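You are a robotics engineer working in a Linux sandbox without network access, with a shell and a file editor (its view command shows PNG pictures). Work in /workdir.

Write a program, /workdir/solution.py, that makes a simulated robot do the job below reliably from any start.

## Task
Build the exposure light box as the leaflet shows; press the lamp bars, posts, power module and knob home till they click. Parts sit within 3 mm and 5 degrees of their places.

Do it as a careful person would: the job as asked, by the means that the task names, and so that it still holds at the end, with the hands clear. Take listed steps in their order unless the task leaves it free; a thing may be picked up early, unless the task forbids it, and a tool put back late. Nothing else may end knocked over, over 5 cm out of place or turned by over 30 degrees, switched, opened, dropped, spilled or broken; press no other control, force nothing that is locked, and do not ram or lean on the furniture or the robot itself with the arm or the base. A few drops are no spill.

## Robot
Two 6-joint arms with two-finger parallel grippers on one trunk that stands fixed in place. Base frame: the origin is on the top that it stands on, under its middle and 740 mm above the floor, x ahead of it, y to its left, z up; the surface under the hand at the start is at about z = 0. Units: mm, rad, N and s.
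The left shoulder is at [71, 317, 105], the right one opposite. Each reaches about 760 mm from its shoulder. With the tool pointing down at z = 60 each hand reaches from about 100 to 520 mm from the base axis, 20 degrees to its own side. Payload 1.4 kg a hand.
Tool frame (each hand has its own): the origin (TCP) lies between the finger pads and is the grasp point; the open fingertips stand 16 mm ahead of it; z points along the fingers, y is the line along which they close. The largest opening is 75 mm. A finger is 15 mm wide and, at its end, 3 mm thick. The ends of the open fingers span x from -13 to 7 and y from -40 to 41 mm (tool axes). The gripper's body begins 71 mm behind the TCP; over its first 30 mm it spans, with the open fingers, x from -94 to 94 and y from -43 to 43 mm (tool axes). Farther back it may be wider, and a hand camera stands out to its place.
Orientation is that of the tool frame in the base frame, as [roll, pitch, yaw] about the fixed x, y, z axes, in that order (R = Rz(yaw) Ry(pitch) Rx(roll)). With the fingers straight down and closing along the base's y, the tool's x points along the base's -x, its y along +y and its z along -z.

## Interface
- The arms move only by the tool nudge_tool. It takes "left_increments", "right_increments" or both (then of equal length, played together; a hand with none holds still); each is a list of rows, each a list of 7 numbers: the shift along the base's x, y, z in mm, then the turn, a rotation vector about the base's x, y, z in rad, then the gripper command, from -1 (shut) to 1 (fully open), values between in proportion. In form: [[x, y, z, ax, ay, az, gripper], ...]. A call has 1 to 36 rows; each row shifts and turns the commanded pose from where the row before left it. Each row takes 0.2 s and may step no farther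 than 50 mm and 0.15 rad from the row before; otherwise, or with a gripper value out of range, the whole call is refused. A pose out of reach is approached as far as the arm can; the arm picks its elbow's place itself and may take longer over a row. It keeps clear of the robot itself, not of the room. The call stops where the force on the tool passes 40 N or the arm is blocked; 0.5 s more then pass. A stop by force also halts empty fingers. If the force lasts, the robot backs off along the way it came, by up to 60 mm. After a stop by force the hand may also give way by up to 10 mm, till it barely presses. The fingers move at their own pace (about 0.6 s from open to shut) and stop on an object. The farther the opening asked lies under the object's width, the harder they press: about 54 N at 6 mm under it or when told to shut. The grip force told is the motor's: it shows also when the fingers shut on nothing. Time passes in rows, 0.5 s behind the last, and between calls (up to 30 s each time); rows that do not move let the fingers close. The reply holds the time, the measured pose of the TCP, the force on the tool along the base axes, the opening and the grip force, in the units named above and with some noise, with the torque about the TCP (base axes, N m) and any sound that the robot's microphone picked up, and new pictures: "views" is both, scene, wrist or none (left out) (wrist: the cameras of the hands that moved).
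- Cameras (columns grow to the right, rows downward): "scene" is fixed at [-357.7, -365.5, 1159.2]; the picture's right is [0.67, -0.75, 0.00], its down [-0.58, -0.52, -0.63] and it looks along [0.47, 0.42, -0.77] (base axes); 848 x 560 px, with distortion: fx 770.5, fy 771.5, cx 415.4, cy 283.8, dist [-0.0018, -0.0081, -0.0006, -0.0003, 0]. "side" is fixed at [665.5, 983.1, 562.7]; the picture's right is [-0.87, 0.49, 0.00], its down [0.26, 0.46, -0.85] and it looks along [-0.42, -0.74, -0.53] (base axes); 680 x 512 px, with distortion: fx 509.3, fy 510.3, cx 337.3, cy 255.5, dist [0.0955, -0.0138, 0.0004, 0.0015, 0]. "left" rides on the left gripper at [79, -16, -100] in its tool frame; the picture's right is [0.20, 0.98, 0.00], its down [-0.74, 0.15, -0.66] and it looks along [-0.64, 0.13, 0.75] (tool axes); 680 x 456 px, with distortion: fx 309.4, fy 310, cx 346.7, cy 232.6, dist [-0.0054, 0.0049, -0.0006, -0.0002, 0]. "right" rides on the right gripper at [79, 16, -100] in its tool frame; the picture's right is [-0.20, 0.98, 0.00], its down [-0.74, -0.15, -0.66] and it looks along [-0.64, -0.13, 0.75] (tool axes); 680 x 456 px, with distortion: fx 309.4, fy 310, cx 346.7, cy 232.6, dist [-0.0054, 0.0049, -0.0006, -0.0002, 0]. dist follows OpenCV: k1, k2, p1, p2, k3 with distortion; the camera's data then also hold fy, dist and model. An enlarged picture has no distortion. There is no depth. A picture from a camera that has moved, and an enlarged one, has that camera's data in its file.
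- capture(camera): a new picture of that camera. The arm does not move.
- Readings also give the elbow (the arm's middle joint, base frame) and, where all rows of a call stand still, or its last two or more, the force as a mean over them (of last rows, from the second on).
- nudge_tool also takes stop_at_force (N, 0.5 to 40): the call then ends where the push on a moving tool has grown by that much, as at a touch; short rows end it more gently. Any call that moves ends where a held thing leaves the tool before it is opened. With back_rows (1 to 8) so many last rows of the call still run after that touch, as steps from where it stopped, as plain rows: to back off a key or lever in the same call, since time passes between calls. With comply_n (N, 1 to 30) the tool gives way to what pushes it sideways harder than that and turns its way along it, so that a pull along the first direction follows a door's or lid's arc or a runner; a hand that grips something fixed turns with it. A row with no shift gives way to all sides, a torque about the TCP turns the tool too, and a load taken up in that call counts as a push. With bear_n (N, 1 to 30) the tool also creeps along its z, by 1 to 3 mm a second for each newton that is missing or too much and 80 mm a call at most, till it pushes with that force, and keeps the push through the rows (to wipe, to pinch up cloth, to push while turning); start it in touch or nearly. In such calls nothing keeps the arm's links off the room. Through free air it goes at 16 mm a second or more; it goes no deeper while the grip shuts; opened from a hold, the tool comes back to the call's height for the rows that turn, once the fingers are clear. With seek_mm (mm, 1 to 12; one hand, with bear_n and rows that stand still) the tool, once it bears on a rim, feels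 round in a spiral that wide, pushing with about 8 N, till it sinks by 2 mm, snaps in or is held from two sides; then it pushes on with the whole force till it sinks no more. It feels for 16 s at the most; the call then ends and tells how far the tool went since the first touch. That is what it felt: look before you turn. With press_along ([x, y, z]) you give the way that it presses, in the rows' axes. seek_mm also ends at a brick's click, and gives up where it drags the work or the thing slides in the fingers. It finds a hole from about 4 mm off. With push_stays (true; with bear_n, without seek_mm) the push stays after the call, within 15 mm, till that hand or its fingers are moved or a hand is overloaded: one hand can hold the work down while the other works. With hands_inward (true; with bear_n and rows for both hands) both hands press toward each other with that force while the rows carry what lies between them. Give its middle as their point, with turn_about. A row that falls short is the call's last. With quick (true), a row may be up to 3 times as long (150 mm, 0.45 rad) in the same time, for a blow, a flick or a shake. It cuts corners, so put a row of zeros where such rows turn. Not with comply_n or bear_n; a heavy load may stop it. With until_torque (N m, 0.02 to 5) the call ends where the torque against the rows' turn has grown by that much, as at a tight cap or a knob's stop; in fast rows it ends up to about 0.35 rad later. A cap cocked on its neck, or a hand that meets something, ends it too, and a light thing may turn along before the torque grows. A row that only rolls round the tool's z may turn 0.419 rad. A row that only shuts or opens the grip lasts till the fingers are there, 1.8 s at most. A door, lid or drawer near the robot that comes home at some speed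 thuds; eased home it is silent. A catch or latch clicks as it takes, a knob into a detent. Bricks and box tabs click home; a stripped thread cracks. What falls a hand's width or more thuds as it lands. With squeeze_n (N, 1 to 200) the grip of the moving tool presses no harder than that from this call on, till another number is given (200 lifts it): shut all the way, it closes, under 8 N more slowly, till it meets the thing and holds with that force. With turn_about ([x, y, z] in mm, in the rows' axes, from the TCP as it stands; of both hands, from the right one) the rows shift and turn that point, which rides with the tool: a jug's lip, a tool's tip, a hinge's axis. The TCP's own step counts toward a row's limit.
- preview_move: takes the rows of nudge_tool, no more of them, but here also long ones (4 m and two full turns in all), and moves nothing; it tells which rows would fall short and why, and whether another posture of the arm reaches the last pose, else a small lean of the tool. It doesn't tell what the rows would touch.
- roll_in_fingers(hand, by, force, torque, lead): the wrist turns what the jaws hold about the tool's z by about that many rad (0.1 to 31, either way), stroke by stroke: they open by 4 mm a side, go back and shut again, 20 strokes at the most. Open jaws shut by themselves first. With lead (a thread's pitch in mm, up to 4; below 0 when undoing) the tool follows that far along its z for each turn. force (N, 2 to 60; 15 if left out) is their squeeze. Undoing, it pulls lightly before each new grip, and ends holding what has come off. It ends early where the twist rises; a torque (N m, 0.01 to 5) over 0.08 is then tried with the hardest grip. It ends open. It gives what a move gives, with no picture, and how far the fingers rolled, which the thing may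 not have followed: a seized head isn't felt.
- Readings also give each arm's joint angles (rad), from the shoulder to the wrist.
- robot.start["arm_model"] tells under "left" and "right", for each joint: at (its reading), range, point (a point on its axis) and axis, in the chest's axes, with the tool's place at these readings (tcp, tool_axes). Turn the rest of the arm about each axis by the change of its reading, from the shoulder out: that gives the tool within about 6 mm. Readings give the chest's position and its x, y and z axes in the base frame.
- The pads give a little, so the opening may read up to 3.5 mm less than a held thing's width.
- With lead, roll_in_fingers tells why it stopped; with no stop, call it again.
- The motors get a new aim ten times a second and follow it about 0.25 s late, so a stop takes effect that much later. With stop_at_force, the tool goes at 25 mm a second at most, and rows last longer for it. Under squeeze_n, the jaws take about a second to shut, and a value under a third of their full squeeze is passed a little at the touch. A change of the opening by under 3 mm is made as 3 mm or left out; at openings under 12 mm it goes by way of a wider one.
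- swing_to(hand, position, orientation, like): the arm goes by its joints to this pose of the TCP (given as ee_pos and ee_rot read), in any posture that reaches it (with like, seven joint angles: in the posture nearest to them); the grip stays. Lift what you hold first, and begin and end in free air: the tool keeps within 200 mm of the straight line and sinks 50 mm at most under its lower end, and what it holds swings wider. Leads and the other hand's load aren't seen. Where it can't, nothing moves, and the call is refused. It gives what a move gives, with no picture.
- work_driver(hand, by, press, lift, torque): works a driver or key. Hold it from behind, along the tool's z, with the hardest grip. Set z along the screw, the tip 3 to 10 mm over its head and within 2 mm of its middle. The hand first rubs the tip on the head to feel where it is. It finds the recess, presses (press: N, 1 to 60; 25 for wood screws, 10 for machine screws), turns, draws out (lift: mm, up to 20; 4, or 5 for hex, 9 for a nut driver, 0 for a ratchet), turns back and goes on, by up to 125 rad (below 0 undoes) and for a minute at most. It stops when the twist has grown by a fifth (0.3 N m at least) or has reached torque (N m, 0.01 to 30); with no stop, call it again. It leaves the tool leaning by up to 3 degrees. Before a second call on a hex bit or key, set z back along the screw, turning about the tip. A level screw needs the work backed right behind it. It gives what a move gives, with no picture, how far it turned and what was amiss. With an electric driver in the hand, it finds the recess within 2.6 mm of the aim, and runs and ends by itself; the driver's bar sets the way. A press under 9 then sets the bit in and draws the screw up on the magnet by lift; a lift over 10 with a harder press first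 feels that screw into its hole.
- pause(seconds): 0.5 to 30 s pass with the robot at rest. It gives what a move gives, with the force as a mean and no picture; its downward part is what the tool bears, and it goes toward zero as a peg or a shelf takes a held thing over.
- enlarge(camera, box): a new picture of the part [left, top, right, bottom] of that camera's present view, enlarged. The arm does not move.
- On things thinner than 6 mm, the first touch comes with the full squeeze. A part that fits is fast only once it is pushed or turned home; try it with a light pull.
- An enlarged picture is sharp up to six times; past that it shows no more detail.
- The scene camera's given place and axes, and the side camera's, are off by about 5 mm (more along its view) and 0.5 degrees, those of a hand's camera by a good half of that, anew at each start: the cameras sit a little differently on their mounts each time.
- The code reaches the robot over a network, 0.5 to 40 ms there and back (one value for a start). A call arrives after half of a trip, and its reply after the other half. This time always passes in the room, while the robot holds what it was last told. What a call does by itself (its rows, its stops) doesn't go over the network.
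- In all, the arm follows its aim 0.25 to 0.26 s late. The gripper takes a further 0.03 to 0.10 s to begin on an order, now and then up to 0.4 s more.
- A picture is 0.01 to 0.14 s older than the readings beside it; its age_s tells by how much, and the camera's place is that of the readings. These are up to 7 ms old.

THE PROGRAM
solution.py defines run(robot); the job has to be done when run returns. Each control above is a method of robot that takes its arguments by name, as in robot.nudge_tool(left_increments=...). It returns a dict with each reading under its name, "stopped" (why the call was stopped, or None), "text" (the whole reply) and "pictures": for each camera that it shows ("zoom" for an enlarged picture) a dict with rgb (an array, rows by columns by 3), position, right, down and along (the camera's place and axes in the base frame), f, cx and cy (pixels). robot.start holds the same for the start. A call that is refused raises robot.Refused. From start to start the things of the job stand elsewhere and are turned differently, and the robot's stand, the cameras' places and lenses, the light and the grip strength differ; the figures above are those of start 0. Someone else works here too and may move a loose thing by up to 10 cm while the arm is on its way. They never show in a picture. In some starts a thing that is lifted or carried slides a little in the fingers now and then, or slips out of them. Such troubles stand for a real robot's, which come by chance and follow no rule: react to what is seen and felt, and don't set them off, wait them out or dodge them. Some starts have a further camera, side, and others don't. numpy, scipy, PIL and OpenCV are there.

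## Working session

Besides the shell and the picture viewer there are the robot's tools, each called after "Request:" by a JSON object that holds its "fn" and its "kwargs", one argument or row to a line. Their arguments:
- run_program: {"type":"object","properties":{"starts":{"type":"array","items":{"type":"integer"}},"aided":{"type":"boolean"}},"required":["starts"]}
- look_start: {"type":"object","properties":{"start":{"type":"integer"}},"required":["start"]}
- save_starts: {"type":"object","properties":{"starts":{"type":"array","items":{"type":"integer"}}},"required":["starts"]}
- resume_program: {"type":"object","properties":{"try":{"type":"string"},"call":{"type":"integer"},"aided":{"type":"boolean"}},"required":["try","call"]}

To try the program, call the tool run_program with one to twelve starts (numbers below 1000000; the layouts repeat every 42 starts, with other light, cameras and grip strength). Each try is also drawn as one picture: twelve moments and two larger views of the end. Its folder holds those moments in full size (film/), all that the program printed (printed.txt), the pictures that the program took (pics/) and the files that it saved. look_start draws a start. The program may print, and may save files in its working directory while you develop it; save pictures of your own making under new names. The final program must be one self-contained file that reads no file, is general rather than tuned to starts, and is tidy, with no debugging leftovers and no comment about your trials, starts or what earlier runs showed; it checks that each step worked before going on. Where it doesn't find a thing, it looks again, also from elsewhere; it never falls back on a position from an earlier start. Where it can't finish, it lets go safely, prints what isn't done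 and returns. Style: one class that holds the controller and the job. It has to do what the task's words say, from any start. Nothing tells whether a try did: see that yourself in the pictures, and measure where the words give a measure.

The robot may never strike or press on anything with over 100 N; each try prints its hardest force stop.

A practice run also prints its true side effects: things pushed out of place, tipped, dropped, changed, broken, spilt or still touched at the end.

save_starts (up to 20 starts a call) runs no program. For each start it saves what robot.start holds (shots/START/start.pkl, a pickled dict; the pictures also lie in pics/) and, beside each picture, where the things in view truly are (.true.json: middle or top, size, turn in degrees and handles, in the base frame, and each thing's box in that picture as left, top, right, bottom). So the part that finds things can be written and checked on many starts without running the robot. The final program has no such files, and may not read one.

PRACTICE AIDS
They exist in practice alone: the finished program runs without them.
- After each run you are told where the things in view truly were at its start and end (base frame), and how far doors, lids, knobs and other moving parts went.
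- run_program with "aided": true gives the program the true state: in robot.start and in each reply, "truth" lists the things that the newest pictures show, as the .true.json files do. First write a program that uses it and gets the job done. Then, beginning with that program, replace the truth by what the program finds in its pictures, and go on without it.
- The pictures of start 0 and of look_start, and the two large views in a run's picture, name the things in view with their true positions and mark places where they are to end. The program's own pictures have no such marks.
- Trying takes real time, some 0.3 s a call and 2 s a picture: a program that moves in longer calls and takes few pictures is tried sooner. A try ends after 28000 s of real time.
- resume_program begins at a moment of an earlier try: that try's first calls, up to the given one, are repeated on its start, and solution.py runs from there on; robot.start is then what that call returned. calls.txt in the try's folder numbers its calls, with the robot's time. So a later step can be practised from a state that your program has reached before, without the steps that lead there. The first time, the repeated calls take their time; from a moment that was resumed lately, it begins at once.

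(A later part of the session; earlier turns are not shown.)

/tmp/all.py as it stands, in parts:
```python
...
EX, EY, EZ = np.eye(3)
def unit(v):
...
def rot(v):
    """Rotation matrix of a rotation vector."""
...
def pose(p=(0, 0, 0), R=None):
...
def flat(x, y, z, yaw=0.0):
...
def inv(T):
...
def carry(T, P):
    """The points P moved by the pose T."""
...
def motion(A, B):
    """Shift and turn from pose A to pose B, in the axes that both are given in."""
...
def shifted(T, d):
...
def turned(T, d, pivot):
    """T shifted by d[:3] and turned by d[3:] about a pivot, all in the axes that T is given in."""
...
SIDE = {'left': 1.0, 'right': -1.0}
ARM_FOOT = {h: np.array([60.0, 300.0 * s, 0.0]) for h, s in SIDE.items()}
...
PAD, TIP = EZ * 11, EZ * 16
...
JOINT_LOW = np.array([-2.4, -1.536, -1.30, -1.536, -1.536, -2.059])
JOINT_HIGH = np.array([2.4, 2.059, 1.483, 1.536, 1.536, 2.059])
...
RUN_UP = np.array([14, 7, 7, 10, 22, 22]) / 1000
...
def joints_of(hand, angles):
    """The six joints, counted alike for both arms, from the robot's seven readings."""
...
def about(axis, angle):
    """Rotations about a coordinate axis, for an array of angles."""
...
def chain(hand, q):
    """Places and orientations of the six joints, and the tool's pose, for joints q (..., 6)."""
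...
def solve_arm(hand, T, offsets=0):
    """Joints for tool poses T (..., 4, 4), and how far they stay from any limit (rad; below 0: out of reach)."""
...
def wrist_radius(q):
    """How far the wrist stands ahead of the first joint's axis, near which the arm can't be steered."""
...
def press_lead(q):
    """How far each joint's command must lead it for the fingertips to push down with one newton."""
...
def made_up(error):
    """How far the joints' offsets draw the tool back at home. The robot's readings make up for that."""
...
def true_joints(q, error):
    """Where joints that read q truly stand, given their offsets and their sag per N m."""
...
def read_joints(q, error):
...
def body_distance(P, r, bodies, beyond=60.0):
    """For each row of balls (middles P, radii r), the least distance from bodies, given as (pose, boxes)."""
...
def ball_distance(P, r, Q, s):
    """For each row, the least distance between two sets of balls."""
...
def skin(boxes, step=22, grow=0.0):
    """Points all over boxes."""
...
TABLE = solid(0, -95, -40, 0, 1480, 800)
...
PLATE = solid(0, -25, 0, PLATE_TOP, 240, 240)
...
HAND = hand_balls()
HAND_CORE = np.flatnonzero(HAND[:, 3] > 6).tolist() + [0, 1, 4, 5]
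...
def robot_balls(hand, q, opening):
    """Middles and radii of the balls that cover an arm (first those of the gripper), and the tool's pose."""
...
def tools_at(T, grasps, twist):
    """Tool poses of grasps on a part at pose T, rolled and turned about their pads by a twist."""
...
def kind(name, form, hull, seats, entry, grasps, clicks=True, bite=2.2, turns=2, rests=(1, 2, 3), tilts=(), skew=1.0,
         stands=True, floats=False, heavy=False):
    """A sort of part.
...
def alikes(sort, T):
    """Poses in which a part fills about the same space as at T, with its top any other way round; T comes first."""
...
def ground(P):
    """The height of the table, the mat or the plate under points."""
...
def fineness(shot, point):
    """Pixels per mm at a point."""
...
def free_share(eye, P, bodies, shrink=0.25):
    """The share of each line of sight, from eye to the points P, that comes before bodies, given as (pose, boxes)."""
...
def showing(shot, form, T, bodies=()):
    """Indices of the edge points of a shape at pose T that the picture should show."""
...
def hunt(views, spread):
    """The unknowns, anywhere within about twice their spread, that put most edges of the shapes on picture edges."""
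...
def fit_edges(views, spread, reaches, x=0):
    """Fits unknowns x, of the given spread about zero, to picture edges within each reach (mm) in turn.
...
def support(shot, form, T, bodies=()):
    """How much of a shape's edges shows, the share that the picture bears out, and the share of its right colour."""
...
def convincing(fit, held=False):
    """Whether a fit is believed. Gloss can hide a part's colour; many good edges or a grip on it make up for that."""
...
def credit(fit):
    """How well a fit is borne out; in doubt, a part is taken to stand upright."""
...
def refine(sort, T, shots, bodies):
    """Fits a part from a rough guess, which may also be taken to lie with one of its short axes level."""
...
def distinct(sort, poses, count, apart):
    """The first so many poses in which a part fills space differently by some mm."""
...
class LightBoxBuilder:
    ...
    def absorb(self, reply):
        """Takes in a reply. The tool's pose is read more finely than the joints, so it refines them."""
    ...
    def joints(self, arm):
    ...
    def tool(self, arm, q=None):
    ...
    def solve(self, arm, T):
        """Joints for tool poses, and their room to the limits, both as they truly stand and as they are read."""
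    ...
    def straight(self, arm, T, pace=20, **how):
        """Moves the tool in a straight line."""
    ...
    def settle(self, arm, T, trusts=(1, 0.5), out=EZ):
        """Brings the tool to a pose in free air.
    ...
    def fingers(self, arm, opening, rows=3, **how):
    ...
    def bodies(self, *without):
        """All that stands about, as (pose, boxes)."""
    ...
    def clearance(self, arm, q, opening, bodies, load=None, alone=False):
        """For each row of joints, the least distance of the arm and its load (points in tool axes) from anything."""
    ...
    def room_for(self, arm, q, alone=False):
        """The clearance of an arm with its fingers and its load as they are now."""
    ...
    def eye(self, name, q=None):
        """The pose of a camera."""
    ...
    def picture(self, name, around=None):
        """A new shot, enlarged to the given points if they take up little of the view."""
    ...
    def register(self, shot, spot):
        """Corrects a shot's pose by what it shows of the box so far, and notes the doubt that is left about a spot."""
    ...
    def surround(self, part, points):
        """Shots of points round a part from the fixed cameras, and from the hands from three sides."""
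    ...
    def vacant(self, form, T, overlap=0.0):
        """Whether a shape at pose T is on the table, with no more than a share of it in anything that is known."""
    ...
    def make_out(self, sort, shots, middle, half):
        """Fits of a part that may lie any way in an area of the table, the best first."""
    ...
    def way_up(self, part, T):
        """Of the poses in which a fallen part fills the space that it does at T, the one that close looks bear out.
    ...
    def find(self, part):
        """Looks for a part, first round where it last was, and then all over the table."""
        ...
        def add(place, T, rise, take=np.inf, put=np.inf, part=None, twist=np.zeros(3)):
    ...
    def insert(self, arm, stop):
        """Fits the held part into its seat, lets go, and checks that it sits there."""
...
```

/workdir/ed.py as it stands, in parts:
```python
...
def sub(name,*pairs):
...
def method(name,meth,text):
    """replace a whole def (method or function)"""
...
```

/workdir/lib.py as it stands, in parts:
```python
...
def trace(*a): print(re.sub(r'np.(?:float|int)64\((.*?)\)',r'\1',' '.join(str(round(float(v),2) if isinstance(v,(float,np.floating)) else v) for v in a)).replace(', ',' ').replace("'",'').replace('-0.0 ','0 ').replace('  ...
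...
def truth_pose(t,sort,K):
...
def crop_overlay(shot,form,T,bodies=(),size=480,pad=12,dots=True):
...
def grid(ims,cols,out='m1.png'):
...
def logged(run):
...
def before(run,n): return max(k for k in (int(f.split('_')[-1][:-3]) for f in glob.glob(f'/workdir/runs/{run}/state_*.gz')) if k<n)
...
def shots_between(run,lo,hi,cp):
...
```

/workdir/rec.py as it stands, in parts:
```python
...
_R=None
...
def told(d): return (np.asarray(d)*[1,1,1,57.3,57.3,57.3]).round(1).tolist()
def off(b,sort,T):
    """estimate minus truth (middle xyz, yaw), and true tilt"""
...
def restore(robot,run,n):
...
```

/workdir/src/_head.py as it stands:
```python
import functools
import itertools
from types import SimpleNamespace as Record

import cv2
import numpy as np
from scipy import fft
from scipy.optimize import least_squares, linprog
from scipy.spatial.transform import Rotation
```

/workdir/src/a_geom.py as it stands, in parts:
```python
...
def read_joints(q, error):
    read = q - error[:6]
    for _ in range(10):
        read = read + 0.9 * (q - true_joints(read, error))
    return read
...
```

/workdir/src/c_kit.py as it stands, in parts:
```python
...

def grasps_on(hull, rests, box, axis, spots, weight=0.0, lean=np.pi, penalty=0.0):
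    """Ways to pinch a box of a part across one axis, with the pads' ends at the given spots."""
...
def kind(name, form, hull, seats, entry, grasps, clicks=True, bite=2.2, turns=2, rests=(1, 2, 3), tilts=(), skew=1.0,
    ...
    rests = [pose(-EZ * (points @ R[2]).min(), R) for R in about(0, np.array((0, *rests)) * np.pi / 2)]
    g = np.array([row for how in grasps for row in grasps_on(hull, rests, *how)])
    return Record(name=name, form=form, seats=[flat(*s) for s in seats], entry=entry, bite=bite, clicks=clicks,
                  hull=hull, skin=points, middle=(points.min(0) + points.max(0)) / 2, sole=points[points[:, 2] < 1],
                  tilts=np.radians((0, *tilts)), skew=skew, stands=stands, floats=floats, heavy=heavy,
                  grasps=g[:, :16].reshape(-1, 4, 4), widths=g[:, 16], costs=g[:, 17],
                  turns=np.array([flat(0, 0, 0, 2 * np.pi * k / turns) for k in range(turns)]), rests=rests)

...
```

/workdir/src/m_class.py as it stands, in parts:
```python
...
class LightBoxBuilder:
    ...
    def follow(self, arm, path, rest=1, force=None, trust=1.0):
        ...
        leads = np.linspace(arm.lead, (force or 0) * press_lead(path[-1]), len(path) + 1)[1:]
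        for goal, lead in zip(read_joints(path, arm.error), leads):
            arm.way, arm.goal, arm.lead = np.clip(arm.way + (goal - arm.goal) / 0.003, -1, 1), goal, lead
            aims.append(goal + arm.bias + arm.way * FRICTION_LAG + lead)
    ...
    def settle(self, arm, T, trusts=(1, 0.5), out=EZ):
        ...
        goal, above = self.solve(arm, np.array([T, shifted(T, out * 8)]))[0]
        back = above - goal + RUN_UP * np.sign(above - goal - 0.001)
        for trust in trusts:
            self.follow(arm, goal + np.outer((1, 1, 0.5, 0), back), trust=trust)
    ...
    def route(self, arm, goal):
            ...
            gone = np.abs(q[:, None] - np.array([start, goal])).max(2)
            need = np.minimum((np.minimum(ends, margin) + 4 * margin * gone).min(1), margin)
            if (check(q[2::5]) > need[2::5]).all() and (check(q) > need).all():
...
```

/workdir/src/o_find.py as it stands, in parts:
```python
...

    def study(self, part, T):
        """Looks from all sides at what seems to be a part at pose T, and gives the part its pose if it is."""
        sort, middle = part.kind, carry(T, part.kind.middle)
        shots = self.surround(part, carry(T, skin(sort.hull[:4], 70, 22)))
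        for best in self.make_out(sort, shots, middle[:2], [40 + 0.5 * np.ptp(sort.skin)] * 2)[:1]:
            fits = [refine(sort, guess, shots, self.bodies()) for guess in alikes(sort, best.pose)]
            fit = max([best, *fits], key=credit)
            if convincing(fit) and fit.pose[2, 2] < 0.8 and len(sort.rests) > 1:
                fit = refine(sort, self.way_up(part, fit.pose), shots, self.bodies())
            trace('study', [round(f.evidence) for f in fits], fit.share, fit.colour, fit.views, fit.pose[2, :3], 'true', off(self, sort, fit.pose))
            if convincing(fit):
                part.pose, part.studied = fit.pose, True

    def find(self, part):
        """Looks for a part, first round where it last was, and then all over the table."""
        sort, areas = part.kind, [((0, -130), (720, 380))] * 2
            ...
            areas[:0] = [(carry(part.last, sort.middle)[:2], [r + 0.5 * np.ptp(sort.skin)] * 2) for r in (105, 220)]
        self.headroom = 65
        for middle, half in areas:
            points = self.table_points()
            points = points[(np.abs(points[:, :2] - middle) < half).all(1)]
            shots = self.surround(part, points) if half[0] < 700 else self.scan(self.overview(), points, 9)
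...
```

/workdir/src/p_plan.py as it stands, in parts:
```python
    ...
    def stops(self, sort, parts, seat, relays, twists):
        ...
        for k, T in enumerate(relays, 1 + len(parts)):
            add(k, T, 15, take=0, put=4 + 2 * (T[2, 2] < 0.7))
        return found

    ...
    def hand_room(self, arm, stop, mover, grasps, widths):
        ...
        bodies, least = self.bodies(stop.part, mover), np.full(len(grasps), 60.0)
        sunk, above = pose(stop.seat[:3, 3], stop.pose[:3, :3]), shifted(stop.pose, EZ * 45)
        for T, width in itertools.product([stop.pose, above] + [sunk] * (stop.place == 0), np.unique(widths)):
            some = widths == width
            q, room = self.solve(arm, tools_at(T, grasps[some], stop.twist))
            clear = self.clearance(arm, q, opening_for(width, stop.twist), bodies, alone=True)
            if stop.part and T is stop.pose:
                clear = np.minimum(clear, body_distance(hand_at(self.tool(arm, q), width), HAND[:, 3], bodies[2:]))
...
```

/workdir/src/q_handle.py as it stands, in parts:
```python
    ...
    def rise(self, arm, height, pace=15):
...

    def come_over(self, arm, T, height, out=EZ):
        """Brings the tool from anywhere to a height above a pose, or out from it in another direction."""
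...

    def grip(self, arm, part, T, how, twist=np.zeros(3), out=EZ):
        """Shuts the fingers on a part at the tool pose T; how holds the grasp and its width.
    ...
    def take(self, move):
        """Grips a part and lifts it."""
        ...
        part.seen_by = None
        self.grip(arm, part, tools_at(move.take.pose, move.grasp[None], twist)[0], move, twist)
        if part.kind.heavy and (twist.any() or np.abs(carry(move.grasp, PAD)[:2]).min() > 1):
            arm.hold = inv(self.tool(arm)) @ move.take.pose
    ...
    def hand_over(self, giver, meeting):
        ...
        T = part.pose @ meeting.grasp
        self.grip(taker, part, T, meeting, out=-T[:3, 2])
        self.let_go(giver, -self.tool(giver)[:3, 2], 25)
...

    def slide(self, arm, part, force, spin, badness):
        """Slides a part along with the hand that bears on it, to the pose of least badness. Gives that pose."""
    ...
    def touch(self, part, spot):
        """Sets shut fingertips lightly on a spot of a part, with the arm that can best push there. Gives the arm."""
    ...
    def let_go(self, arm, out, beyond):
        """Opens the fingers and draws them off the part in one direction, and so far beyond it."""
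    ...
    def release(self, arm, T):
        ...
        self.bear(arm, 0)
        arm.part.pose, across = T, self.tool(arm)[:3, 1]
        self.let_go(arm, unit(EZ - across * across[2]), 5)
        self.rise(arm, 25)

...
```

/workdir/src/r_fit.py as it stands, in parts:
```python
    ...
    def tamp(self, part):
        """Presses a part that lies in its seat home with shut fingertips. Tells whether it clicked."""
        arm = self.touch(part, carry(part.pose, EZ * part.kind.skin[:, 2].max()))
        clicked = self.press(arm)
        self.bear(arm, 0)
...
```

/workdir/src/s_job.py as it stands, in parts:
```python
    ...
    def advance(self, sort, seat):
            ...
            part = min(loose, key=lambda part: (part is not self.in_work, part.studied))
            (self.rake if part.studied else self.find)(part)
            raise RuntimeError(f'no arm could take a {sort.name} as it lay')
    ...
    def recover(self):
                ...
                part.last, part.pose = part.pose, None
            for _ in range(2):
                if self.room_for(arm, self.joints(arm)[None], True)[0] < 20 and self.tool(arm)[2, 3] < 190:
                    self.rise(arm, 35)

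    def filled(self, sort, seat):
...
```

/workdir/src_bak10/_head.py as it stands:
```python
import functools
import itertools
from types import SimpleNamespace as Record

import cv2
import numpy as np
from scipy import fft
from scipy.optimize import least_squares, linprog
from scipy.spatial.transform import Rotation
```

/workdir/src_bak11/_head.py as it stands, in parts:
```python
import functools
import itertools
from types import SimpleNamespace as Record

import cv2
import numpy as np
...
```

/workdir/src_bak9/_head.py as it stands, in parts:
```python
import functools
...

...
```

```bash
cd /workdir && python3 - <<'E'
import sys; sys.path.insert(0,'/workdir')
from lib import *
L=logged('030_start68'); b=restore(None,'030_start68',1010); a=b.arms['left']; b.absorb(L[1013][3]); T=a.read_pose
print(made_up(a.error))
for r in L[1018][2]['left_increments']:
    T=turned(T,np.array(r[:6]),T[:3,3]); q,room=solve_arm('left',T); print(q,room,true_joints(q,a.error))
q=true_joints(q,a.error); T=b.tool(a,q)
for h in (0,2,4,6,8,12): 
    g,room=b.solve(a,shifted(T,EZ*h)); r=read_joints(g,a.error); print(h,g,room,r,true_joints(r,a.error)-g)
E
```

```text
17.070283986246636
[-0.26  0.82 -0.9   1.35 -0.67  1.29] 0.17242839006122157 [-0.25  0.96 -1.11  1.51 -0.68  1.27]
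[-0.27  1.   -1.1   1.43 -0.68  1.28] 0.04255493722145243 [-0.27  1.17 -1.39  1.64 -0.69  1.26]
[-0.27  1.   -1.1   1.43 -0.68  1.28] 0.04255493722145243 [-0.27  1.17 -1.39  1.64 -0.69  1.26]
[-0.27  0.85 -0.98  1.39 -0.68  1.28] 0.11505888234481398 [-0.26  1.   -1.21  1.57 -0.69  1.26]
[-0.26  0.75 -0.95  1.41 -0.67  1.29] 0.13067812496169307 [-0.25  0.89 -1.17  1.57 -0.68  1.27]
[-0.26  0.72 -0.87  1.35 -0.66  1.3 ] 0.1835149853933271 [-0.25  0.85 -1.06  1.51 -0.67  1.28]
[-0.26  0.72 -0.87  1.35 -0.66  1.3 ] 0.1835149853933271 [-0.25  0.85 -1.06  1.51 -0.67  1.28]
0 [-0.25  0.85 -1.06  1.51 -0.67  1.28] 0.02809341138411714 [-0.26  0.72 -0.87  1.35 -0.66  1.3 ] [-0.  0. -0.  0. -0. -0.]
2 [-0.25  0.86 -1.09  1.53 -0.67  1.28] 0.006973000004480756 [-0.26  0.73 -0.9   1.37 -0.66  1.3 ] [-0.  0. -0.  0.  0. -0.]
4 [-0.25  0.88 -1.13  1.55 -0.67  1.28] -0.017351837218017696 [-0.26  0.74 -0.93  1.39 -0.66  1.3 ] [-0.  0. -0.  0.  0. -0.]
6 [-0.25  0.9  -1.19  1.58 -0.67  1.28] -0.04759858525501759 [-0.26  0.76 -0.97  1.41 -0.66  1.3 ] [ 0.  0. -0.  0. -0. -0.]
8 [-0.25  0.94 -1.28  1.63 -0.67  1.28] -0.0981482870733843 [-0.25  0.79 -1.04  1.45 -0.66  1.3 ] [ 0.  0. -0.  0. -0. -0.]
12 [-0.25  0.96 -1.33  1.67 -0.67  1.28] -0.13075123680911815 [-0.26  1.05 -1.6   1.75 -0.66  1.3 ] [ 0. -0.  0. -0. -0.  0.]
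```

```bash
cd /workdir && cat > t64.py <<'E'
from lib import *
import sys
def d(q):
    P,r,T=robot_balls('right',np.array(q,float).reshape(-1,6),30.); n=len(HAND); foot=slice(n,n+2); w=slice(n+10,None)
    return np.c_[ball_distance(P[:,w],r[w],P[:,foot],r[foot]), ball_distance(P[:,HAND_CORE],r[HAND_CORE],P[:,n:n+6],r[n:n+6])-5, wrist_radius(np.reshape(q,(-1,6))), np.hypot(*(chain('right',np.reshape(q,(-1,6)))[0][:,3,:2]-ARM_FOOT['right'][:2]).T),chain('right',np.reshape(q,(-1,6)))[0][:,3,2]]
Q=[]
for run in sorted(glob.glob('runs/030*')+glob.glob('runs/02[78]*')):
    L=logged(run[5:])
    for n in L:
        r=L[n][3]
        if L[n][1]=='nudge_tool':
            h=next(k for k in L[n][2] if 'incr' in k).split('_')[0]; q=joints_of(h,r[h+'_joint angles']); s=[v for k,v in r.items() if 'out of reach' in k]
            if s: print(run,n,h,q,d(q)[0].round(),s[0][:70])
            else: Q.append(q)
Q=np.array(Q); D=d(Q); i=np.argsort(D[:,0])
for k in i[[0,1,2,3,5,8,12,20,40,80,160,300]]: print(Q[k],D[k].round())
E
python3 t64.py
```

```text
runs/027_start61 459 left [-1.16  1.05 -1.23  1.07 -0.38  0.41] [420. 211. 526. 479. 339.] row 1 (row 1: the arm can't take that pose from this posture; short by
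runs/028_start70 205 left [ 0.87 -0.44 -0.13  1.52  0.17 -0.29] [329.  68. 126.  84. 526.] row 1 (row 1: joint 4 at its end (1 is at the shoulder); short by 5.0 
runs/030_start67 805 left [-0.5   1.02 -1.25  1.42  1.05 -1.42] [421. 230. 498. 471. 355.] row 1 (row 1: the arm can't take that pose from this posture; short by
runs/030_start68 325 right [ 1.1  -0.68  1.15  0.34  0.46 -0.45] [ 69.  23. 151. 100. 252.] row 12 (row 12: the arm would meet the robot's body; short by 8.0 mm a
runs/030_start68 327 right [ 1.1  -0.68  1.15  0.34  0.46 -0.45] [ 69.  23. 151. 100. 252.] row 1 (row 1: the arm would meet the robot's body; short by 6.0 mm and
runs/030_start68 335 right [ 1.01 -0.78  1.18  0.46  0.52 -0.53] [ 63.   9. 132.  83. 254.] row 8 (row 8: the arm would meet the robot's body; short by 3.0 mm and
runs/030_start68 336 right [ 1.01 -0.78  1.18  0.46  0.52 -0.53] [ 63.   9. 132.  83. 254.] row 1 (row 1: the arm would meet the robot's body; short by 7.0 mm and
runs/030_start88 482 right [ 0.41  0.48 -0.31  1.02 -0.14  0.33] [353. 170. 421. 394. 356.] row 21 (row 21: the arm would meet the other arm; short by 11.0 mm and
runs/030_start88 483 left [-0.91  0.17 -0.23  0.54 -0.13  1.09] [344. 252. 372. 306. 440.] row 1 (row 1: the arm would meet the other arm; short by 15.0 mm and 0
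[-2.36 -0.41  1.48 -0.02  1.04  0.75] [-12.  10. 122.  86. 161.]
[-2.36 -0.41  1.48 -0.02  1.04  0.75] [-12.  10. 122.  86. 161.]
[-2.35 -0.39  1.48 -0.03  1.03  0.76] [-12.  11. 123.  86. 160.]
[-2.36 -0.47  1.46  0.1   0.99  0.73] [ -6.  10. 121.  86. 169.]
[-2.37 -0.5   1.41  0.26  0.99  0.69] [  6.   7. 121.  91. 181.]
[ 1.2  -0.01  1.24 -0.77 -0.58 -0.95] [ 48. 113. 222. 156. 159.]
[ 1.2  -0.13  1.2  -0.55 -0.56 -0.93] [ 57. 113. 220. 156. 179.]
[-0.08 -0.48  1.19  0.67 -0.49 -1.89] [ 61.  36. 137. 123. 225.]
[-0.02 -0.28  1.12 -0.33  0.15 -0.12] [ 77. 122. 219. 154. 216.]
[ 0.7   0.1   1.06 -0.71 -0.   -1.49] [ 92. 158. 267. 200. 167.]
[-0.43 -0.49  0.99  0.29 -0.83  0.7 ] [109.  85. 192. 140. 273.]
[ 1.38 -0.31  0.91 -0.08 -0.26 -1.77] [126. 163. 239. 175. 267.]
```

```bash
cd /workdir && cp -r src src_bak12 && grep -E "^\[(3[12][0-9]|331) " runs/030_start69/trace.txt | cut -c1-330; cat > t65.py <<'E'
from lib import *
b,S=shots_between('030_start69',321,331,before('030_start69',331)); k=b.kinds[0]
p=b.in_work; print(p.pose[:3,3],[s.name for s in S]); T=p.pose; p.pose=None
for s in S: b.register(s,T[:3,3]); print(s.note)
t=min((t for t in _R.truth if t['name']==k.name),key=lambda t:np.linalg.norm(carry(b.K,t['centre'])-T[:3,3])); G=truth_pose(t,k,b.K)
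for dx in (0,18,36,-18,-36):
    f=refine(k,G@pose(EX*dx),S,b.bodies()); trace(dx,f.share,f.colour,f.evidence,f.views,f.pose[:3,3])
grid([crop_overlay(s,k.form,G,b.bodies(),400,40) for s in S],3)
E
sed -i 's/^from lib import \*/from lib import *\nfrom lib import _R/' t65.py; python3 t65.py
```

```text
[321 t687] make out lamp bar 5 [(0.76 80 [135.0 -6.0 18.0]) (0.76 80 [135.0 -6.0 18.0]) (0.75 74 [134.0 -5.0 18.0]) (0.7 68 [134.0 -6.0 18.0]) (0.7 68 [134.0 -6.0 18.0]) (0.69 60 [134.0 -6.0 18.0]) (0.41 -29 [134.0 -75.0 18.0]) (0.57 23 [-1.0 18.0 37.0]) (0.21 -43 [146.0 -62.0 43.0])]
[331 t716] make out lamp bar 5 [(0.53 11 [135.0 -6.0 18.0]) (0.63 55 [134.0 -6.0 18.0]) (0.59 36 [135.0 -6.0 18.0]) (0.54 14 [135.0 -6.0 18.0]) (0.57 30 [136.0 -6.0 18.0]) (0.53 12 [135.0 -14.0 18.0]) (0.45 -20 [134.0 -47.0 18.0]) (0.65 68 [135.0 30.0 17.0]) (0.25 -100 [127.0 -3.0 37.0])]
[331 t716] study [68 4 -14 -33] 0.65 0.73 [(left 208 0.64 [0.1 -0.3 0.5]) (left 291 0.61 [0.0 0 -0.0]) (left 200 0.68 [0 0 0.0]) (scene 120 0.71 [0 0 -0.0])] [0. 0. 1.] true ([0.9 35.4 0.3] -0.2 0)
[331 t716] MISHAP RuntimeError(no arm could take a lamp bar as it lay)
[136.69  -6.7    9.  ] ['right', 'scene', 'side', 'left', 'left', 'left']
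('right', [-0.6, -0.4, 0.1], 181)
('scene', [-1.2, -0.2, 0.8], 333)
('side', [-1.3, 0.2, 0.4], 244)
('left', [1.3, -0.3, -0.1], 81)
('left', [0.6, 0.6, 0.4], 141)
('left', [0.5, 0.5, -0.2], 55)
0 0.88 0.86 175.64 [(left 298 0.84 [0.2 -0.1 0.0]) (left 216 0.89 [0.2 -0.3 0.5]) (left 203 0.9 [0 0 0.0]) (scene 114 0.98 [0 0 -0.0])] [134.74  -5.91   9.29]
18 0.74 0.83 107.54 [(left 294 0.69 [0.1 0 -0.0]) (left 212 0.72 [0.2 -0.3 0.5]) (left 201 0.79 [0 0 0.0]) (scene 114 0.81 [0 0 -0.0])] [134.87  12.06   9.28]
36 0.65 0.73 66.95 [(left 291 0.62 [0.0 0 -0.0]) (left 208 0.64 [0.2 -0.3 0.5]) (left 200 0.68 [0 0 0.0]) (scene 120 0.7 [0 0 -0.0])] [135.04  30.11   9.27]
-18 0.73 0.8 103.64 [(left 293 0.71 [0.2 -0.1 0.1]) (left 219 0.68 [0.2 -0.3 0.5]) (left 199 0.77 [0 0 -0.0]) (scene 114 0.81 [0 0 -0.0])] [134.63 -23.93   9.28]
-36 0.65 0.74 69.61 [(left 285 0.66 [0.2 -0.1 0.1]) (left 218 0.6 [0.2 -0.2 0.4]) (left 201 0.69 [0 0 -0.0]) (scene 114 0.7 [0 0 -0.0])] [134.51 -41.92   9.27]
```

```bash
cd /workdir && cat > /tmp/p1.py <<'E'
import sys; sys.path.insert(0,'/workdir')
from ed import *
sub('a_', """    for _ in range(10):
        read = read + 0.9 * (q - true_joints(read, error))""", """    for _ in range(16):
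        read = read + 0.55 * (q - true_joints(read, error))""")
sub('c_', """    g = np.array([row for how in grasps for row in grasps_on(hull, rests, *how)])
""", """    turns = np.array([flat(0, 0, 0, 2 * np.pi * k / turns) for k in range(turns)])
    lying = rests + [rest @ turns[len(turns) // 4] for rest in rests]
    g = np.array([row for how in grasps for row in grasps_on(hull, lying, *how)])
""", """widths=g[:, 16], costs=g[:, 17],
                  turns=np.array([flat(0, 0, 0, 2 * np.pi * k / turns) for k in range(turns)]), rests=rests)""",
"""widths=g[:, 16], costs=g[:, 17], turns=turns, rests=rests)""",
"""def grasps_on(""", '''def way_out(T):
    """The direction, as much upward as may be, in which fingers at tool poses T slide off the faces between them."""
    across, along = T[..., :3, 1], T[..., :3, 2]
    return unit(EZ - across * across[..., 2:] - along * across[..., 2:] ** 2)


def grasps_on(''')
sub('m_', """        for goal, lead in zip(read_joints(path, arm.error), leads):
""", """        goals = read_joints(path, arm.error).clip(JOINT_LOW, JOINT_HIGH)
        if np.abs(self.tool(arm, true_joints(goals, arm.error)) - self.tool(arm, path)).max() > 20:
            raise RuntimeError(f'a path leaves the reach of the {arm.name} arm')
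        for goal, lead in zip(goals, leads):
""",
"""        back = above - goal + RUN_UP * np.sign(above - goal - 0.001)
""", """        back = (above - goal) / max(1, np.abs(above - goal).max() / 0.08) + RUN_UP * np.sign(above - goal - 0.001)
""",
"""(np.minimum(ends, margin) + 4 * margin * gone).min(1), margin)""", """(np.minimum(ends, margin) + (4 * margin - 7 * ends.clip(None, 0)) * gone).min(1), margin)""")
sub('p_', """        sunk, above = pose(stop.seat[:3, 3], stop.pose[:3, :3]), shifted(stop.pose, EZ * 45)
        for T, width in itertools.product([stop.pose, above] + [sunk] * (stop.place == 0), np.unique(widths)):
            some = widths == width
            q, room = self.solve(arm, tools_at(T, grasps[some], stop.twist))
""", """        at, above, sunk = (tools_at(T, grasps, stop.twist)
                           for T in (stop.pose, stop.pose, pose(stop.seat[:3, 3], stop.pose[:3, :3])))
        above[:, :3, 3] += 45 * (way_out(stop.pose @ grasps) if stop.part else EZ)
        for T, width in itertools.product([at, above] + [sunk] * (stop.place == 0), np.unique(widths)):
            some = widths == width
            q, room = self.solve(arm, T[some])
""", "if stop.part and T is stop.pose:", "if stop.part and T is at:")
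sub('q_', """        self.grip(arm, part, tools_at(move.take.pose, move.grasp[None], twist)[0], move, twist)
""", """        T = tools_at(move.take.pose, move.grasp[None], twist)[0]
        self.grip(arm, part, T, move, twist, way_out(move.take.pose @ move.grasp))
""", "def grip(self, arm, part, T, how, twist=np.zeros(3), out=EZ):", "def grip(self, arm, part, T, how, twist, out):",
"self.grip(taker, part, T, meeting, out=-T[:3, 2])", "self.grip(taker, part, T, meeting, np.zeros(3), -T[:3, 2])",
"""        arm.part.pose, across = T, self.tool(arm)[:3, 1]
        self.let_go(arm, unit(EZ - across * across[2]), 5)
""", """        arm.part.pose = T
        self.let_go(arm, way_out(self.tool(arm)), 5)
""")
E
python3 /tmp/p1.py; grep -n "def haul" -A32 src_bak11/q_handle.py; cat src/_head.py; cat mock.py
```

```text
116:    def haul(self, arm):
117-        """Slides a part that is too heavy for the grip on it to where it can be taken better, and lets go."""
118-        sort, tool, bodies = arm.part.kind, self.tool(arm), self.bodies(arm.part)[2:]
119-        slide = lambda d: np.array([turned(tool, d * share, carry(tool, PAD)) for share in np.linspace(0, 1, 10)])
120-        outline, grasps = skin(sort.hull, 12), (sort.turns[:, None] @ sort.grasps).reshape(-1, 4, 4)
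121-
122-        def cost(d):
123-            (q, room), poses = self.solve(arm, slide(d)), slide(d) @ arm.hold
124-            P = np.array([carry(T, outline) for T in poses])
125-            clear = self.clearance(arm, q, arm.opening, bodies), body_distance(P, 0, bodies, 5.0)
126-            if (room[1:].min() < 0.015 or np.diff(ground(P).max(1)).max() > 0
127-                    or any(c.min() < min(c[0], 5) - 0.5 for c in clear)):
128-                return np.inf
129-            q, room = self.solve(arm, poses[-1] @ grasps)
130-            room = np.minimum(room, self.solve(arm, shifted(poses[-1], EZ * 25) @ grasps)[1]) - 0.05
131-            costs = np.tile(sort.costs, len(sort.turns)) + 0.15 / (room.clip(0) + 0.1) - 20 * room.clip(None, 0)
132-            few = np.argsort(costs)[:12]
133-            clear = self.clearance(arm, q[few], opening_for(arm.width), bodies, alone=True)
134-            return (costs[few] + 3 / clear.clip(0.5)).min() + abs(d[5])
135-
136-        best = np.inf, np.zeros(6)
137-        for scale in np.geomspace(1.3, 0.2, 400):
138-            d = best[1] + scale * self.random.normal(size=6) * (50, 50, 0, 0, 0, 0.25)
139-            best = min(best, (cost(d), d), key=lambda option: option[0])
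140-        trace('haul', told(best[1]), best[0])
141-        self.follow(arm, paced(arm.name, self.solve(arm, slide(best[1]))[0], 5), force=0.5)
142-        self.release(arm, at_rest(sort, self.tool(arm) @ arm.hold))
143-
144-    def depth(self, part, T, out):
145-        """How far the fingertips of a tool at T have to go out of the way to be clear of a part."""
146-        P = carry(part.pose, part.kind.skin) - carry(T, PAD)
147-        return (P[np.linalg.norm(np.cross(P, out), axis=1) < 36] @ out).max(initial=0) + 7
148-
import functools
import itertools
from types import SimpleNamespace as Record

import cv2
import numpy as np
from scipy import fft
from scipy.optimize import least_squares, linprog
from scipy.spatial.transform import Rotation

# kinematic dry run of the job flow (no physics, no vision): python3 mock.py START
import sys,lib
from lib import *
s=int(sys.argv[1]); b=ideal(s); lines=[]
lib.trace=lambda *a: lines.append(a); lib.told=lambda d:d; lib.off=lambda *a:''; lib.checkpoint=lambda b:0
class M:
    Refused=ValueError
    def __init__(m): m.T={h:tool_pose(h,parked(h)) for h in SIDE}; m.o={h:11. for h in SIDE}; m.t=0; m.n=0; m.w=0
    def nudge_tool(m,**k):
        r=dict(stopped=None,text='',heard='snap'); m.n+=1
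        for h in SIDE:
            for row in k.get(h+'_increments',[]):
                m.T[h]=turned(m.T[h],np.array(row[:6]),m.T[h][:3,3]); m.o[h]=(row[6]+1)*37.5 if row[6]>-1 else m.w-1; m.t+=.2
            q=solve_arm(h,m.T[h])[0]; g=-SIDE[h]
            r.update({h+'_ee_pos':m.T[h][:3,3],h+'_ee_rot':Rotation.from_matrix(m.T[h][:3,:3]).as_euler('xyz'),h+'_ft_force':[0,0,0],h+'_ft_torque':[0,0,0],h+'_opening':m.o[h],h+'_finger_force':50,
                      h+'_joint angles':[g*q[0],q[1],0,q[2]+np.pi/2,q[3],-g*q[4]+np.pi/2,g*q[5]]})
        m.t+=.5; return r
b.robot=m=M(); b.absorb(m.nudge_tool())
for a in b.arms.values(): a.aim=a.goal=a.read
plan=b.plan
def p(*a,**k):
    r=plan(*a,**k); m.w=(r.width if r.take or r.put else r.meeting.width) if r else m.w; return r
for p_ in b.parts: p_.studied=True
b.bear=lambda *a,**k:0
b.find_plate=b.survey=lambda:0; b.plan=p; b.pictures=lambda *a,**k:[]
lib.examine=lambda form,T,*a,**k:Record(pose=T,share=1,colour=1,amount=500,doubt=np.zeros(6),views=[],seen={},evidence=100+100*any(T is p.pose for p in b.parts))
import time; t=time.time()
for k in b.kinds[:int(os.environ.get('FROM',0))]:
    for p_,seat in zip([p_ for p_ in b.parts if p_.kind is k],k.seats): p_.pose=p_.seat=seat
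_t=trace
lib.trace=lambda *a: (lines.append(a), a[0] in sys.argv[2:] and _t(round(time.time()-t),*a))
try: b.build()
except BaseException:
    for l in lines[-4:]: print(*l)
    raise
print(s,'ok',m.n,'calls',round(m.t),'s; cpu',round(time.time()-t),sum(l[0]=='travel:' for l in lines),'detours')
```

```bash
cd /workdir && cat > /tmp/p2.py <<'E'
import sys,re; sys.path.insert(0,'/workdir')
from ed import *
old=open('src_bak11/q_handle.py').read(); haul=old[old.index('    def haul'):old.index('    def depth')]
s=open('src/q_handle.py').read()
s=s[:s.index('    def slide')]+haul+'''    def poke(self, part, strokes):
        """Takes shut fingertips along the first stroke that an arm can make. Gives the arm and the stroke's shift.

        A stroke is a spot close to a part, and a shift that leads onto the part.
        """
        leans = self.random.normal(size=(3000, 3)) * (0.2, 0.2, 0) * self.random.choice((1, 1, 2.5), (3000, 1))
        spins = about(2, self.random.uniform(-np.pi, np.pi, len(leans))) @ rot(EY * np.pi)
        tools = np.array([pose(-R @ TIP, R) for R in Rotation.from_rotvec(leans).as_matrix() @ spins])

        def best(arm, spot, shift):
            q, room = self.solve(arm, np.array([pose(spot + shift * share) @ tools for share in np.linspace(0, 1, 6)]))
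            cost = 0.15 / (room.min(0).clip(-0.02) + 0.021) + 4 * (leans ** 2).sum(1) + 100 * abs(press_lead(q[0])).max(1)
            few = np.argsort(cost)[:300]
            clear = [self.clearance(arm, row[few], 0, self.bodies(k and part)[2:], alone=True) for k, row in enumerate(q)]
            cost = cost[few] + 8 / np.min(clear, 0).clip(0.01)
            return cost.min(), arm, pose(spot) @ tools[few[cost.argmin()]]

        for spot, shift in strokes:
            cost, arm, T = min((best(arm, spot, shift) for arm in self.arms.values()), key=lambda option: option[0])
            if cost < 12:
                self.fingers(arm, 0, 4)
                self.come_over(arm, T, 30)
                self.settle(arm, shifted(T, EZ * 15 * (shift[2] == 0)))
                self.straight(arm, T, 6, force=0)
                self.straight(arm, shifted(T, shift), 4, force=0)
                trace('poke', arm.name, cost, spot, shift, told(motion(shifted(T, shift), self.tool(arm))), np.degrees(np.arccos(-T[2, 2])))
                return arm, shift
        raise RuntimeError(f'no fingertip gets at the {part.kind.name}')

    def shove(self, part):
        """Pushes a part that can't be gripped where it lies out into the open, and finds it again."""
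        sort, bodies, middle = part.kind, self.bodies(part), carry(part.pose, part.kind.middle)
        outline, feet = carry(part.pose, skin(sort.hull, 12)), carry(self.stand, list(ARM_FOOT.values()))

        def badness(shift):
            P = outline + np.linspace(0, 1, 12)[:, None, None] * shift
            clear, far = body_distance(P, 0, bodies, 0.0), abs(np.linalg.norm(feet - middle - shift, axis=1) - 380)
            if clear.min() < clear[0] - 1.5 or (abs(P[-1] - TABLE[:3]) + 30 > TABLE[3:])[:, :2].any():
                return np.inf
            return max(far.min(), 120) / 30 - body_distance(P[-1:], 0, bodies[2:], 30.0)[0] / 10 + abs(shift).sum() / 150

        def behind(shift):
            free = free_share(middle - unit(shift) * 300, [middle], [(part.pose, sort.hull)], -12)
            return middle - unit(shift) * 300 * (1 - free) - EZ * np.clip(middle[2] - ground(middle) - 3, -1, 4)

        ways = unit(np.r_[part.pose[:3, :3].T, -part.pose[:3, :3].T, self.random.normal(size=(24, 3))] * (1, 1, 0))
        shifts = sorted((way * length for way in ways for length in (45, 75, 110, 160)), key=badness)
        arm, shift = self.poke(part, [(behind(shift), shift) for shift in shifts[:24] if badness(shift) < np.inf])
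        self.straight(arm, shifted(self.tool(arm), -unit(shift) * 8), 6, force=0)
        self.rise(arm, 50, 8)
        self.in_work, part.pose = part, shifted(part.pose, shift)
        self.find(part)

'''+s[s.index('    def depth'):]
open('src/q_handle.py','w').write(s)
sub('r_', """        arm = self.touch(part, carry(part.pose, EZ * part.kind.skin[:, 2].max()))
""", """        arm, _ = self.poke(part, [(carry(part.pose, EZ * (part.kind.skin[:, 2].max() + 8)), -EZ * 11)])
""")
sub('s_', "(self.rake if", "(self.shove if", """            for _ in range(2):
                if self.room_for(arm, self.joints(arm)[None], True)[0] < 20 and self.tool(arm)[2, 3] < 190:
                    self.rise(arm, 35)
""", """            self.back_off(arm)
        if any(part.seat is not None for part in self.parts):
            self.follow_box()
""")
sub('q_', """    def come_over(""", '''    def back_off(self, arm):
        """Raises a hand that is low and close to anything."""
        for _ in range(2):
            if self.room_for(arm, self.joints(arm)[None], True)[0] < 20 and self.tool(arm)[2, 3] < 190:
                self.rise(arm, 35)

    def come_over(''')
sub('o_', """        self.headroom = 65
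""", """        self.headroom = 65
        for arm in self.arms.values():
            self.back_off(arm)
""")
method('o_','study','''
    def study(self, part, T):
        """Looks from all sides at what seems to be a part at pose T, and gives the part its pose if it is."""
        sort, middle = part.kind, carry(T, part.kind.middle)
        shots = self.surround(part, carry(T, skin(sort.hull[:4], 70, 22)))
        fits = self.make_out(sort, shots, middle[:2], [40 + 0.5 * np.ptp(sort.skin)] * 2)
        for lead in distinct(sort, np.array([fit.pose for fit in fits[:3]] + [T]), 3, 4):
            fits += [refine(sort, guess, shots, self.bodies()) for guess in alikes(sort, lead)]
        fit = max(fits, key=lambda fit: (self.vacant(sort.form, fit.pose, 0.2), credit(fit)))
        if convincing(fit) and fit.pose[2, 2] < 0.8 and len(sort.rests) > 1:
            fit = refine(sort, self.way_up(part, fit.pose), shots, self.bodies())
        trace('study', [round(f.evidence) for f in fits], fit.share, fit.colour, fit.views, fit.pose[2, :3], 'true', off(self, sort, fit.pose))
        if convincing(fit) and self.vacant(sort.form, fit.pose, 0.2):
            part.pose, part.studied = fit.pose, True
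''')
method('n_','register','''
    def fit_box(self, shot, spot, spread):
        """Fits the box so far in a shot, shifted and turned about a spot. Gives the evidence, the fit and its covariance."""
        hiding = lambda own: [(p.pose, p.kind.hull + (0, 0, 0, 1, 1, 1)) for p in self.parts
                              if p.pose is not None and p is not own]
        known = [(p.kind.form, p.pose, hiding(p) + [(np.eye(4), np.array([PLATE]))]) for p in self.parts
                 if p.seat is not None and p.kind.clicks] + [(self.plate, np.eye(4), hiding(None))]
        views = [(shot, form, functools.partial(turned, T, pivot=spot), bodies) for form, T, bodies in known
                 if len(showing(shot, form, T, bodies)) > 5]
        fits = []
        for scale in (1, 2, 3.5):
            x, covariance = fit_edges(views, spread * scale, (1.5, 0.7, 0), hunt(views, spread * scale))
            amount, share, _ = np.reshape([support(s, form, place(x), b) for s, form, place, b in views], (-1, 3)).T
            fits.append((amount @ (share - 0.55) - 4 * (scale - 1), x, covariance))
            if amount @ (share - 0.75) >= 0:
                break
        return max(fits, key=lambda fit: fit[0])

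    def register(self, shot, spot):
        """Corrects a shot's pose by what it shows of the box so far, and notes the doubt that is left about a spot."""
        shot.spot, (shot.evidence, x, covariance) = spot, self.fit_box(shot, spot, np.diag(shot.doubt))
        shot.note = shot.name, x[:3].round(1).tolist(), round(shot.evidence)  # DEV
        if shot.evidence > 8:
            shot.pose = inv(turned(np.eye(4), x, spot)) @ shot.pose
            shot.doubt = np.linalg.cholesky(covariance + np.diag(np.repeat((0.15, 0.001), 3) ** 2))
        return shot

    def follow_box(self):
        """Looks whether the box has slid on the table, and if so moves the kit's axes along with it."""
        shots = (self.picture(name, skin([PLATE], 999, 70)) for name in self.cameras if name not in SIDE)
        spread = np.array([7, 7, 0.1, 0.0005, 0.0005, 0.04])
        evidence, x, _ = max((self.fit_box(shot, np.zeros(3), spread) for shot in shots), key=lambda fit: fit[0],
                             default=(0, spread, None))
        trace('box', evidence, told(x))
        if evidence > 40 and np.linalg.norm(x / spread * (1, 1, 0, 0, 0, 1)) > 0.5:
            back = inv(flat(*x[:2], 0, x[5]))
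            self.stand = back @ self.stand
            self.fixtures[4:] = [(back @ T, boxes) for T, boxes in self.fixtures[4:]]
            for arm in self.arms.values():
                arm.stand = back @ arm.stand
                for sighting in arm.sightings:
                    sighting.eye = back @ sighting.eye
            for part in self.parts:
                if part.pose is not None and part.seat is None:
                    part.pose = back @ part.pose
''')
sub('p_', """            add(k, T, 15, take=0, put=4 + 2 * (T[2, 2] < 0.7))
""", """            add(k, T, 15, take=0, put=3.5 + 2 * (T[2, 2] < 0.7) + np.linalg.norm(T[:2, 3]) / 700)
""")
E
python3 /tmp/p2.py; cat > t66.py <<'E'
from lib import *
import sys
run=sys.argv[1]; L=logged(run)
for n in map(int,sys.argv[2:]):
    while not (L[n][1]!='nudge_tool' and L[n][2]['camera'] in('scene','side')): n+=1
    b,S=shots_between(run,n,n+3,before(run,n))
    for s in S:
        if s.name not in SIDE: e,x,_=b.fit_box(s,np.zeros(3),np.array([7,7,.1,.0005,.0005,.04])); trace(s.n,s.name,e,told(x),fineness(s,np.zeros(3)))
E
python3 t66.py 030_start86 1250 1270 1300 1330 1340 1377 1390 1400 1492 1600 1700 1900 2100 2300
```

```text
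1251 scene 0 [0.0 0 0.0 0 0.0 0.0] 1.96
1253 side 100.84 [-1.7 0.2 0 0 0 -0.1] 2.75
1271 scene 194.55 [0.1 0.9 0 0 0.0 -0.0] 2.61
1274 side 264.89 [-0.7 0.4 0.2 0 0 -0.0] 2.38
1305 scene 256.11 [0.0 0.7 0 0.0 0 -0.1] 2.59
1308 side -73.06 [0.5 0.3 0.4 -0.1 0.1 -0.0] 2.64
1330 scene -12.76 [33.3 0.8 0 0.0 0 -5.2] 1.22
1331 side 82.33 [39.6 3.2 0.6 0 0.2 -7.6] 2.26
1342 scene -26.17 [30.2 -1.0 0 0.0 0 -6.6] 1.38
1343 side 101.34 [39.5 3.1 0.7 0 0 -7.6] 2.74
1378 scene -24.78 [41.6 5.7 0 0 0 -8.7] 1.79
1381 side 57.05 [38.3 3.0 0.3 0 0 -7.7] 2.1
1392 scene -85.47 [26.9 -2.6 0 0 0 -8.1] 1.81
1395 side 34.31 [39.1 2.9 0.5 -0.1 0 -7.6] 2.13
1402 side -65.31 [39.9 3.1 0.7 -0.1 0.1 -7.7] 2.13
1492 scene -27.5 [26.0 27.1 0 0.0 0 -8.2] 1.81
1495 side -26.89 [31.5 -3.3 0.3 0 0.1 -4.3] 2.13
1600 side 17.1 [34.2 -1.1 0.5 -0.1 0.1 -5.4] 2.13
1702 scene -33.69 [41.4 5.6 0 0 0 -8.7] 1.81
1705 side 45.65 [38.6 2.9 0.4 -0.1 0 -7.6] 2.12
1902 scene -34.53 [34.1 -0.4 0 0.0 0 -5.6] 1.81
1905 side 43.53 [39.4 3.0 0.7 -0.1 0 -7.6] 2.11
2101 scene -105.41 [2.1 -8.1 0 0.0 0 -7.1] 2.49
2102 side -7.35 [39.2 2.9 0 0 0 -7.5] 2.12
2309 scene 65.45 [38.5 3.4 0.1 0 0.0 -7.6] 2.59
2311 side -11.48 [30.9 -3.3 0.3 0 0.1 -4.2] 2.74
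```

```bash
cd /workdir && cat > /tmp/p3.py <<'E'
import sys,re; sys.path.insert(0,'/workdir')
from ed import *
method('n_','follow_box','''
    def follow_box(self):
        """Looks whether the box has slid on the table, and if so moves the kit's axes along with it."""
        most, back = 40, np.eye(4)
        for name in self.cameras.keys() - SIDE:
            shot = self.picture(name, skin([PLATE], 999, 70))
            for spread in np.outer((7, 3, 2), (1, 1, 0.001, 1e-5, 1e-5, 0.006)):
                evidence, x, _ = self.fit_box(shot, np.zeros(3), spread)
                shot.pose = inv(flat(*x[:2], 0, x[5])) @ shot.pose
            trace('box', name, evidence, told(motion(np.eye(4), self.eye(name) @ inv(shot.pose))))
            if evidence > most:
                most, back = evidence, shot.pose @ inv(self.eye(name))
        if np.abs(carry(back, self.plate.points) - self.plate.points).max() > 4:
            self.stand = back @ self.stand
            self.fixtures[4:] = [(back @ T, boxes) for T, boxes in self.fixtures[4:]]
            for arm in self.arms.values():
                arm.stand = back @ arm.stand
                for sighting in arm.sightings:
                    sighting.eye = back @ sighting.eye
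            for part in self.parts:
                if part.pose is not None and part.seat is None:
                    part.pose = back @ part.pose
''')
E
python3 /tmp/p3.py; cat > t66.py <<'E'
from lib import *
import sys,copy
run=sys.argv[1]; L=logged(run)
for n in map(int,sys.argv[2:]):
    while not (L[n][1]!='nudge_tool' and L[n][2]['camera'] in('scene','side')): n+=1
    b,S=shots_between(run,n,n+3,before(run,n)); S={s.name:s for s in S}; b.cameras={k:v for k,v in b.cameras.items() if k in S}
    b.picture=lambda name,a:S[name]; print(n); b.follow_box()
E
python3 t66.py 030_start86 1270 1300 1330 1340 1377 1390 1492 1700 1900 2100 2300 | tr '\n' ';'
```

```text
1271;box side 256.6 [-1.2 0.3 0 0.0 0 -0.0];box scene 204.16 [0.0 0.8 0 0.0 0 -0.0];1305;box side -142.3 [0.0 0.4 0 0.0 0 -0.0];box scene 286.57 [0.0 0.7 0 0 0 -0.1];1330;box side 209.58 [38.4 3.1 0 0 0 -7.7];box scene 84.0 [37.9 3.7 0 0 0 -7.2];1342;box side 174.79 [37.5 3.1 0 0 0 -7.7];box scene 98.63 [38.1 3.6 0 0 0 -7.3];1378;box side 137.95 [37.4 3.0 0 0.0 0 -7.8];box scene 110.1 [38.7 3.2 0 0.0 0 -7.6];1392;box side 131.86 [38.6 3.0 0 0 0 -7.7];box scene 107.22 [38.7 3.2 0 0 0 -7.6];1492;box side 96.27 [39.1 2.9 0 0 0 -7.5];box scene -81.9 [31.2 22.2 0 0 0 -7.6];1702;box side 88.17 [39.0 2.9 0 0.0 0 -7.6];box scene 79.09 [38.6 3.3 0 0 0 -7.6];1902;box side 121.88 [39.0 3.0 0 0.0 0 -7.6];box scene 75.42 [38.6 3.3 0 0.0 0 -7.6];2101;box side 45.38 [39.2 2.9 0 0.0 0 -7.5];box scene 242.52 [38.7 3.4 0 0 0.0 -7.7];2309;box side 92.96 [37.3 3.2 0 0.0 0 -7.8];box scene 113.98 [38.6 3.4 0 0.0 0 -7.6];
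```

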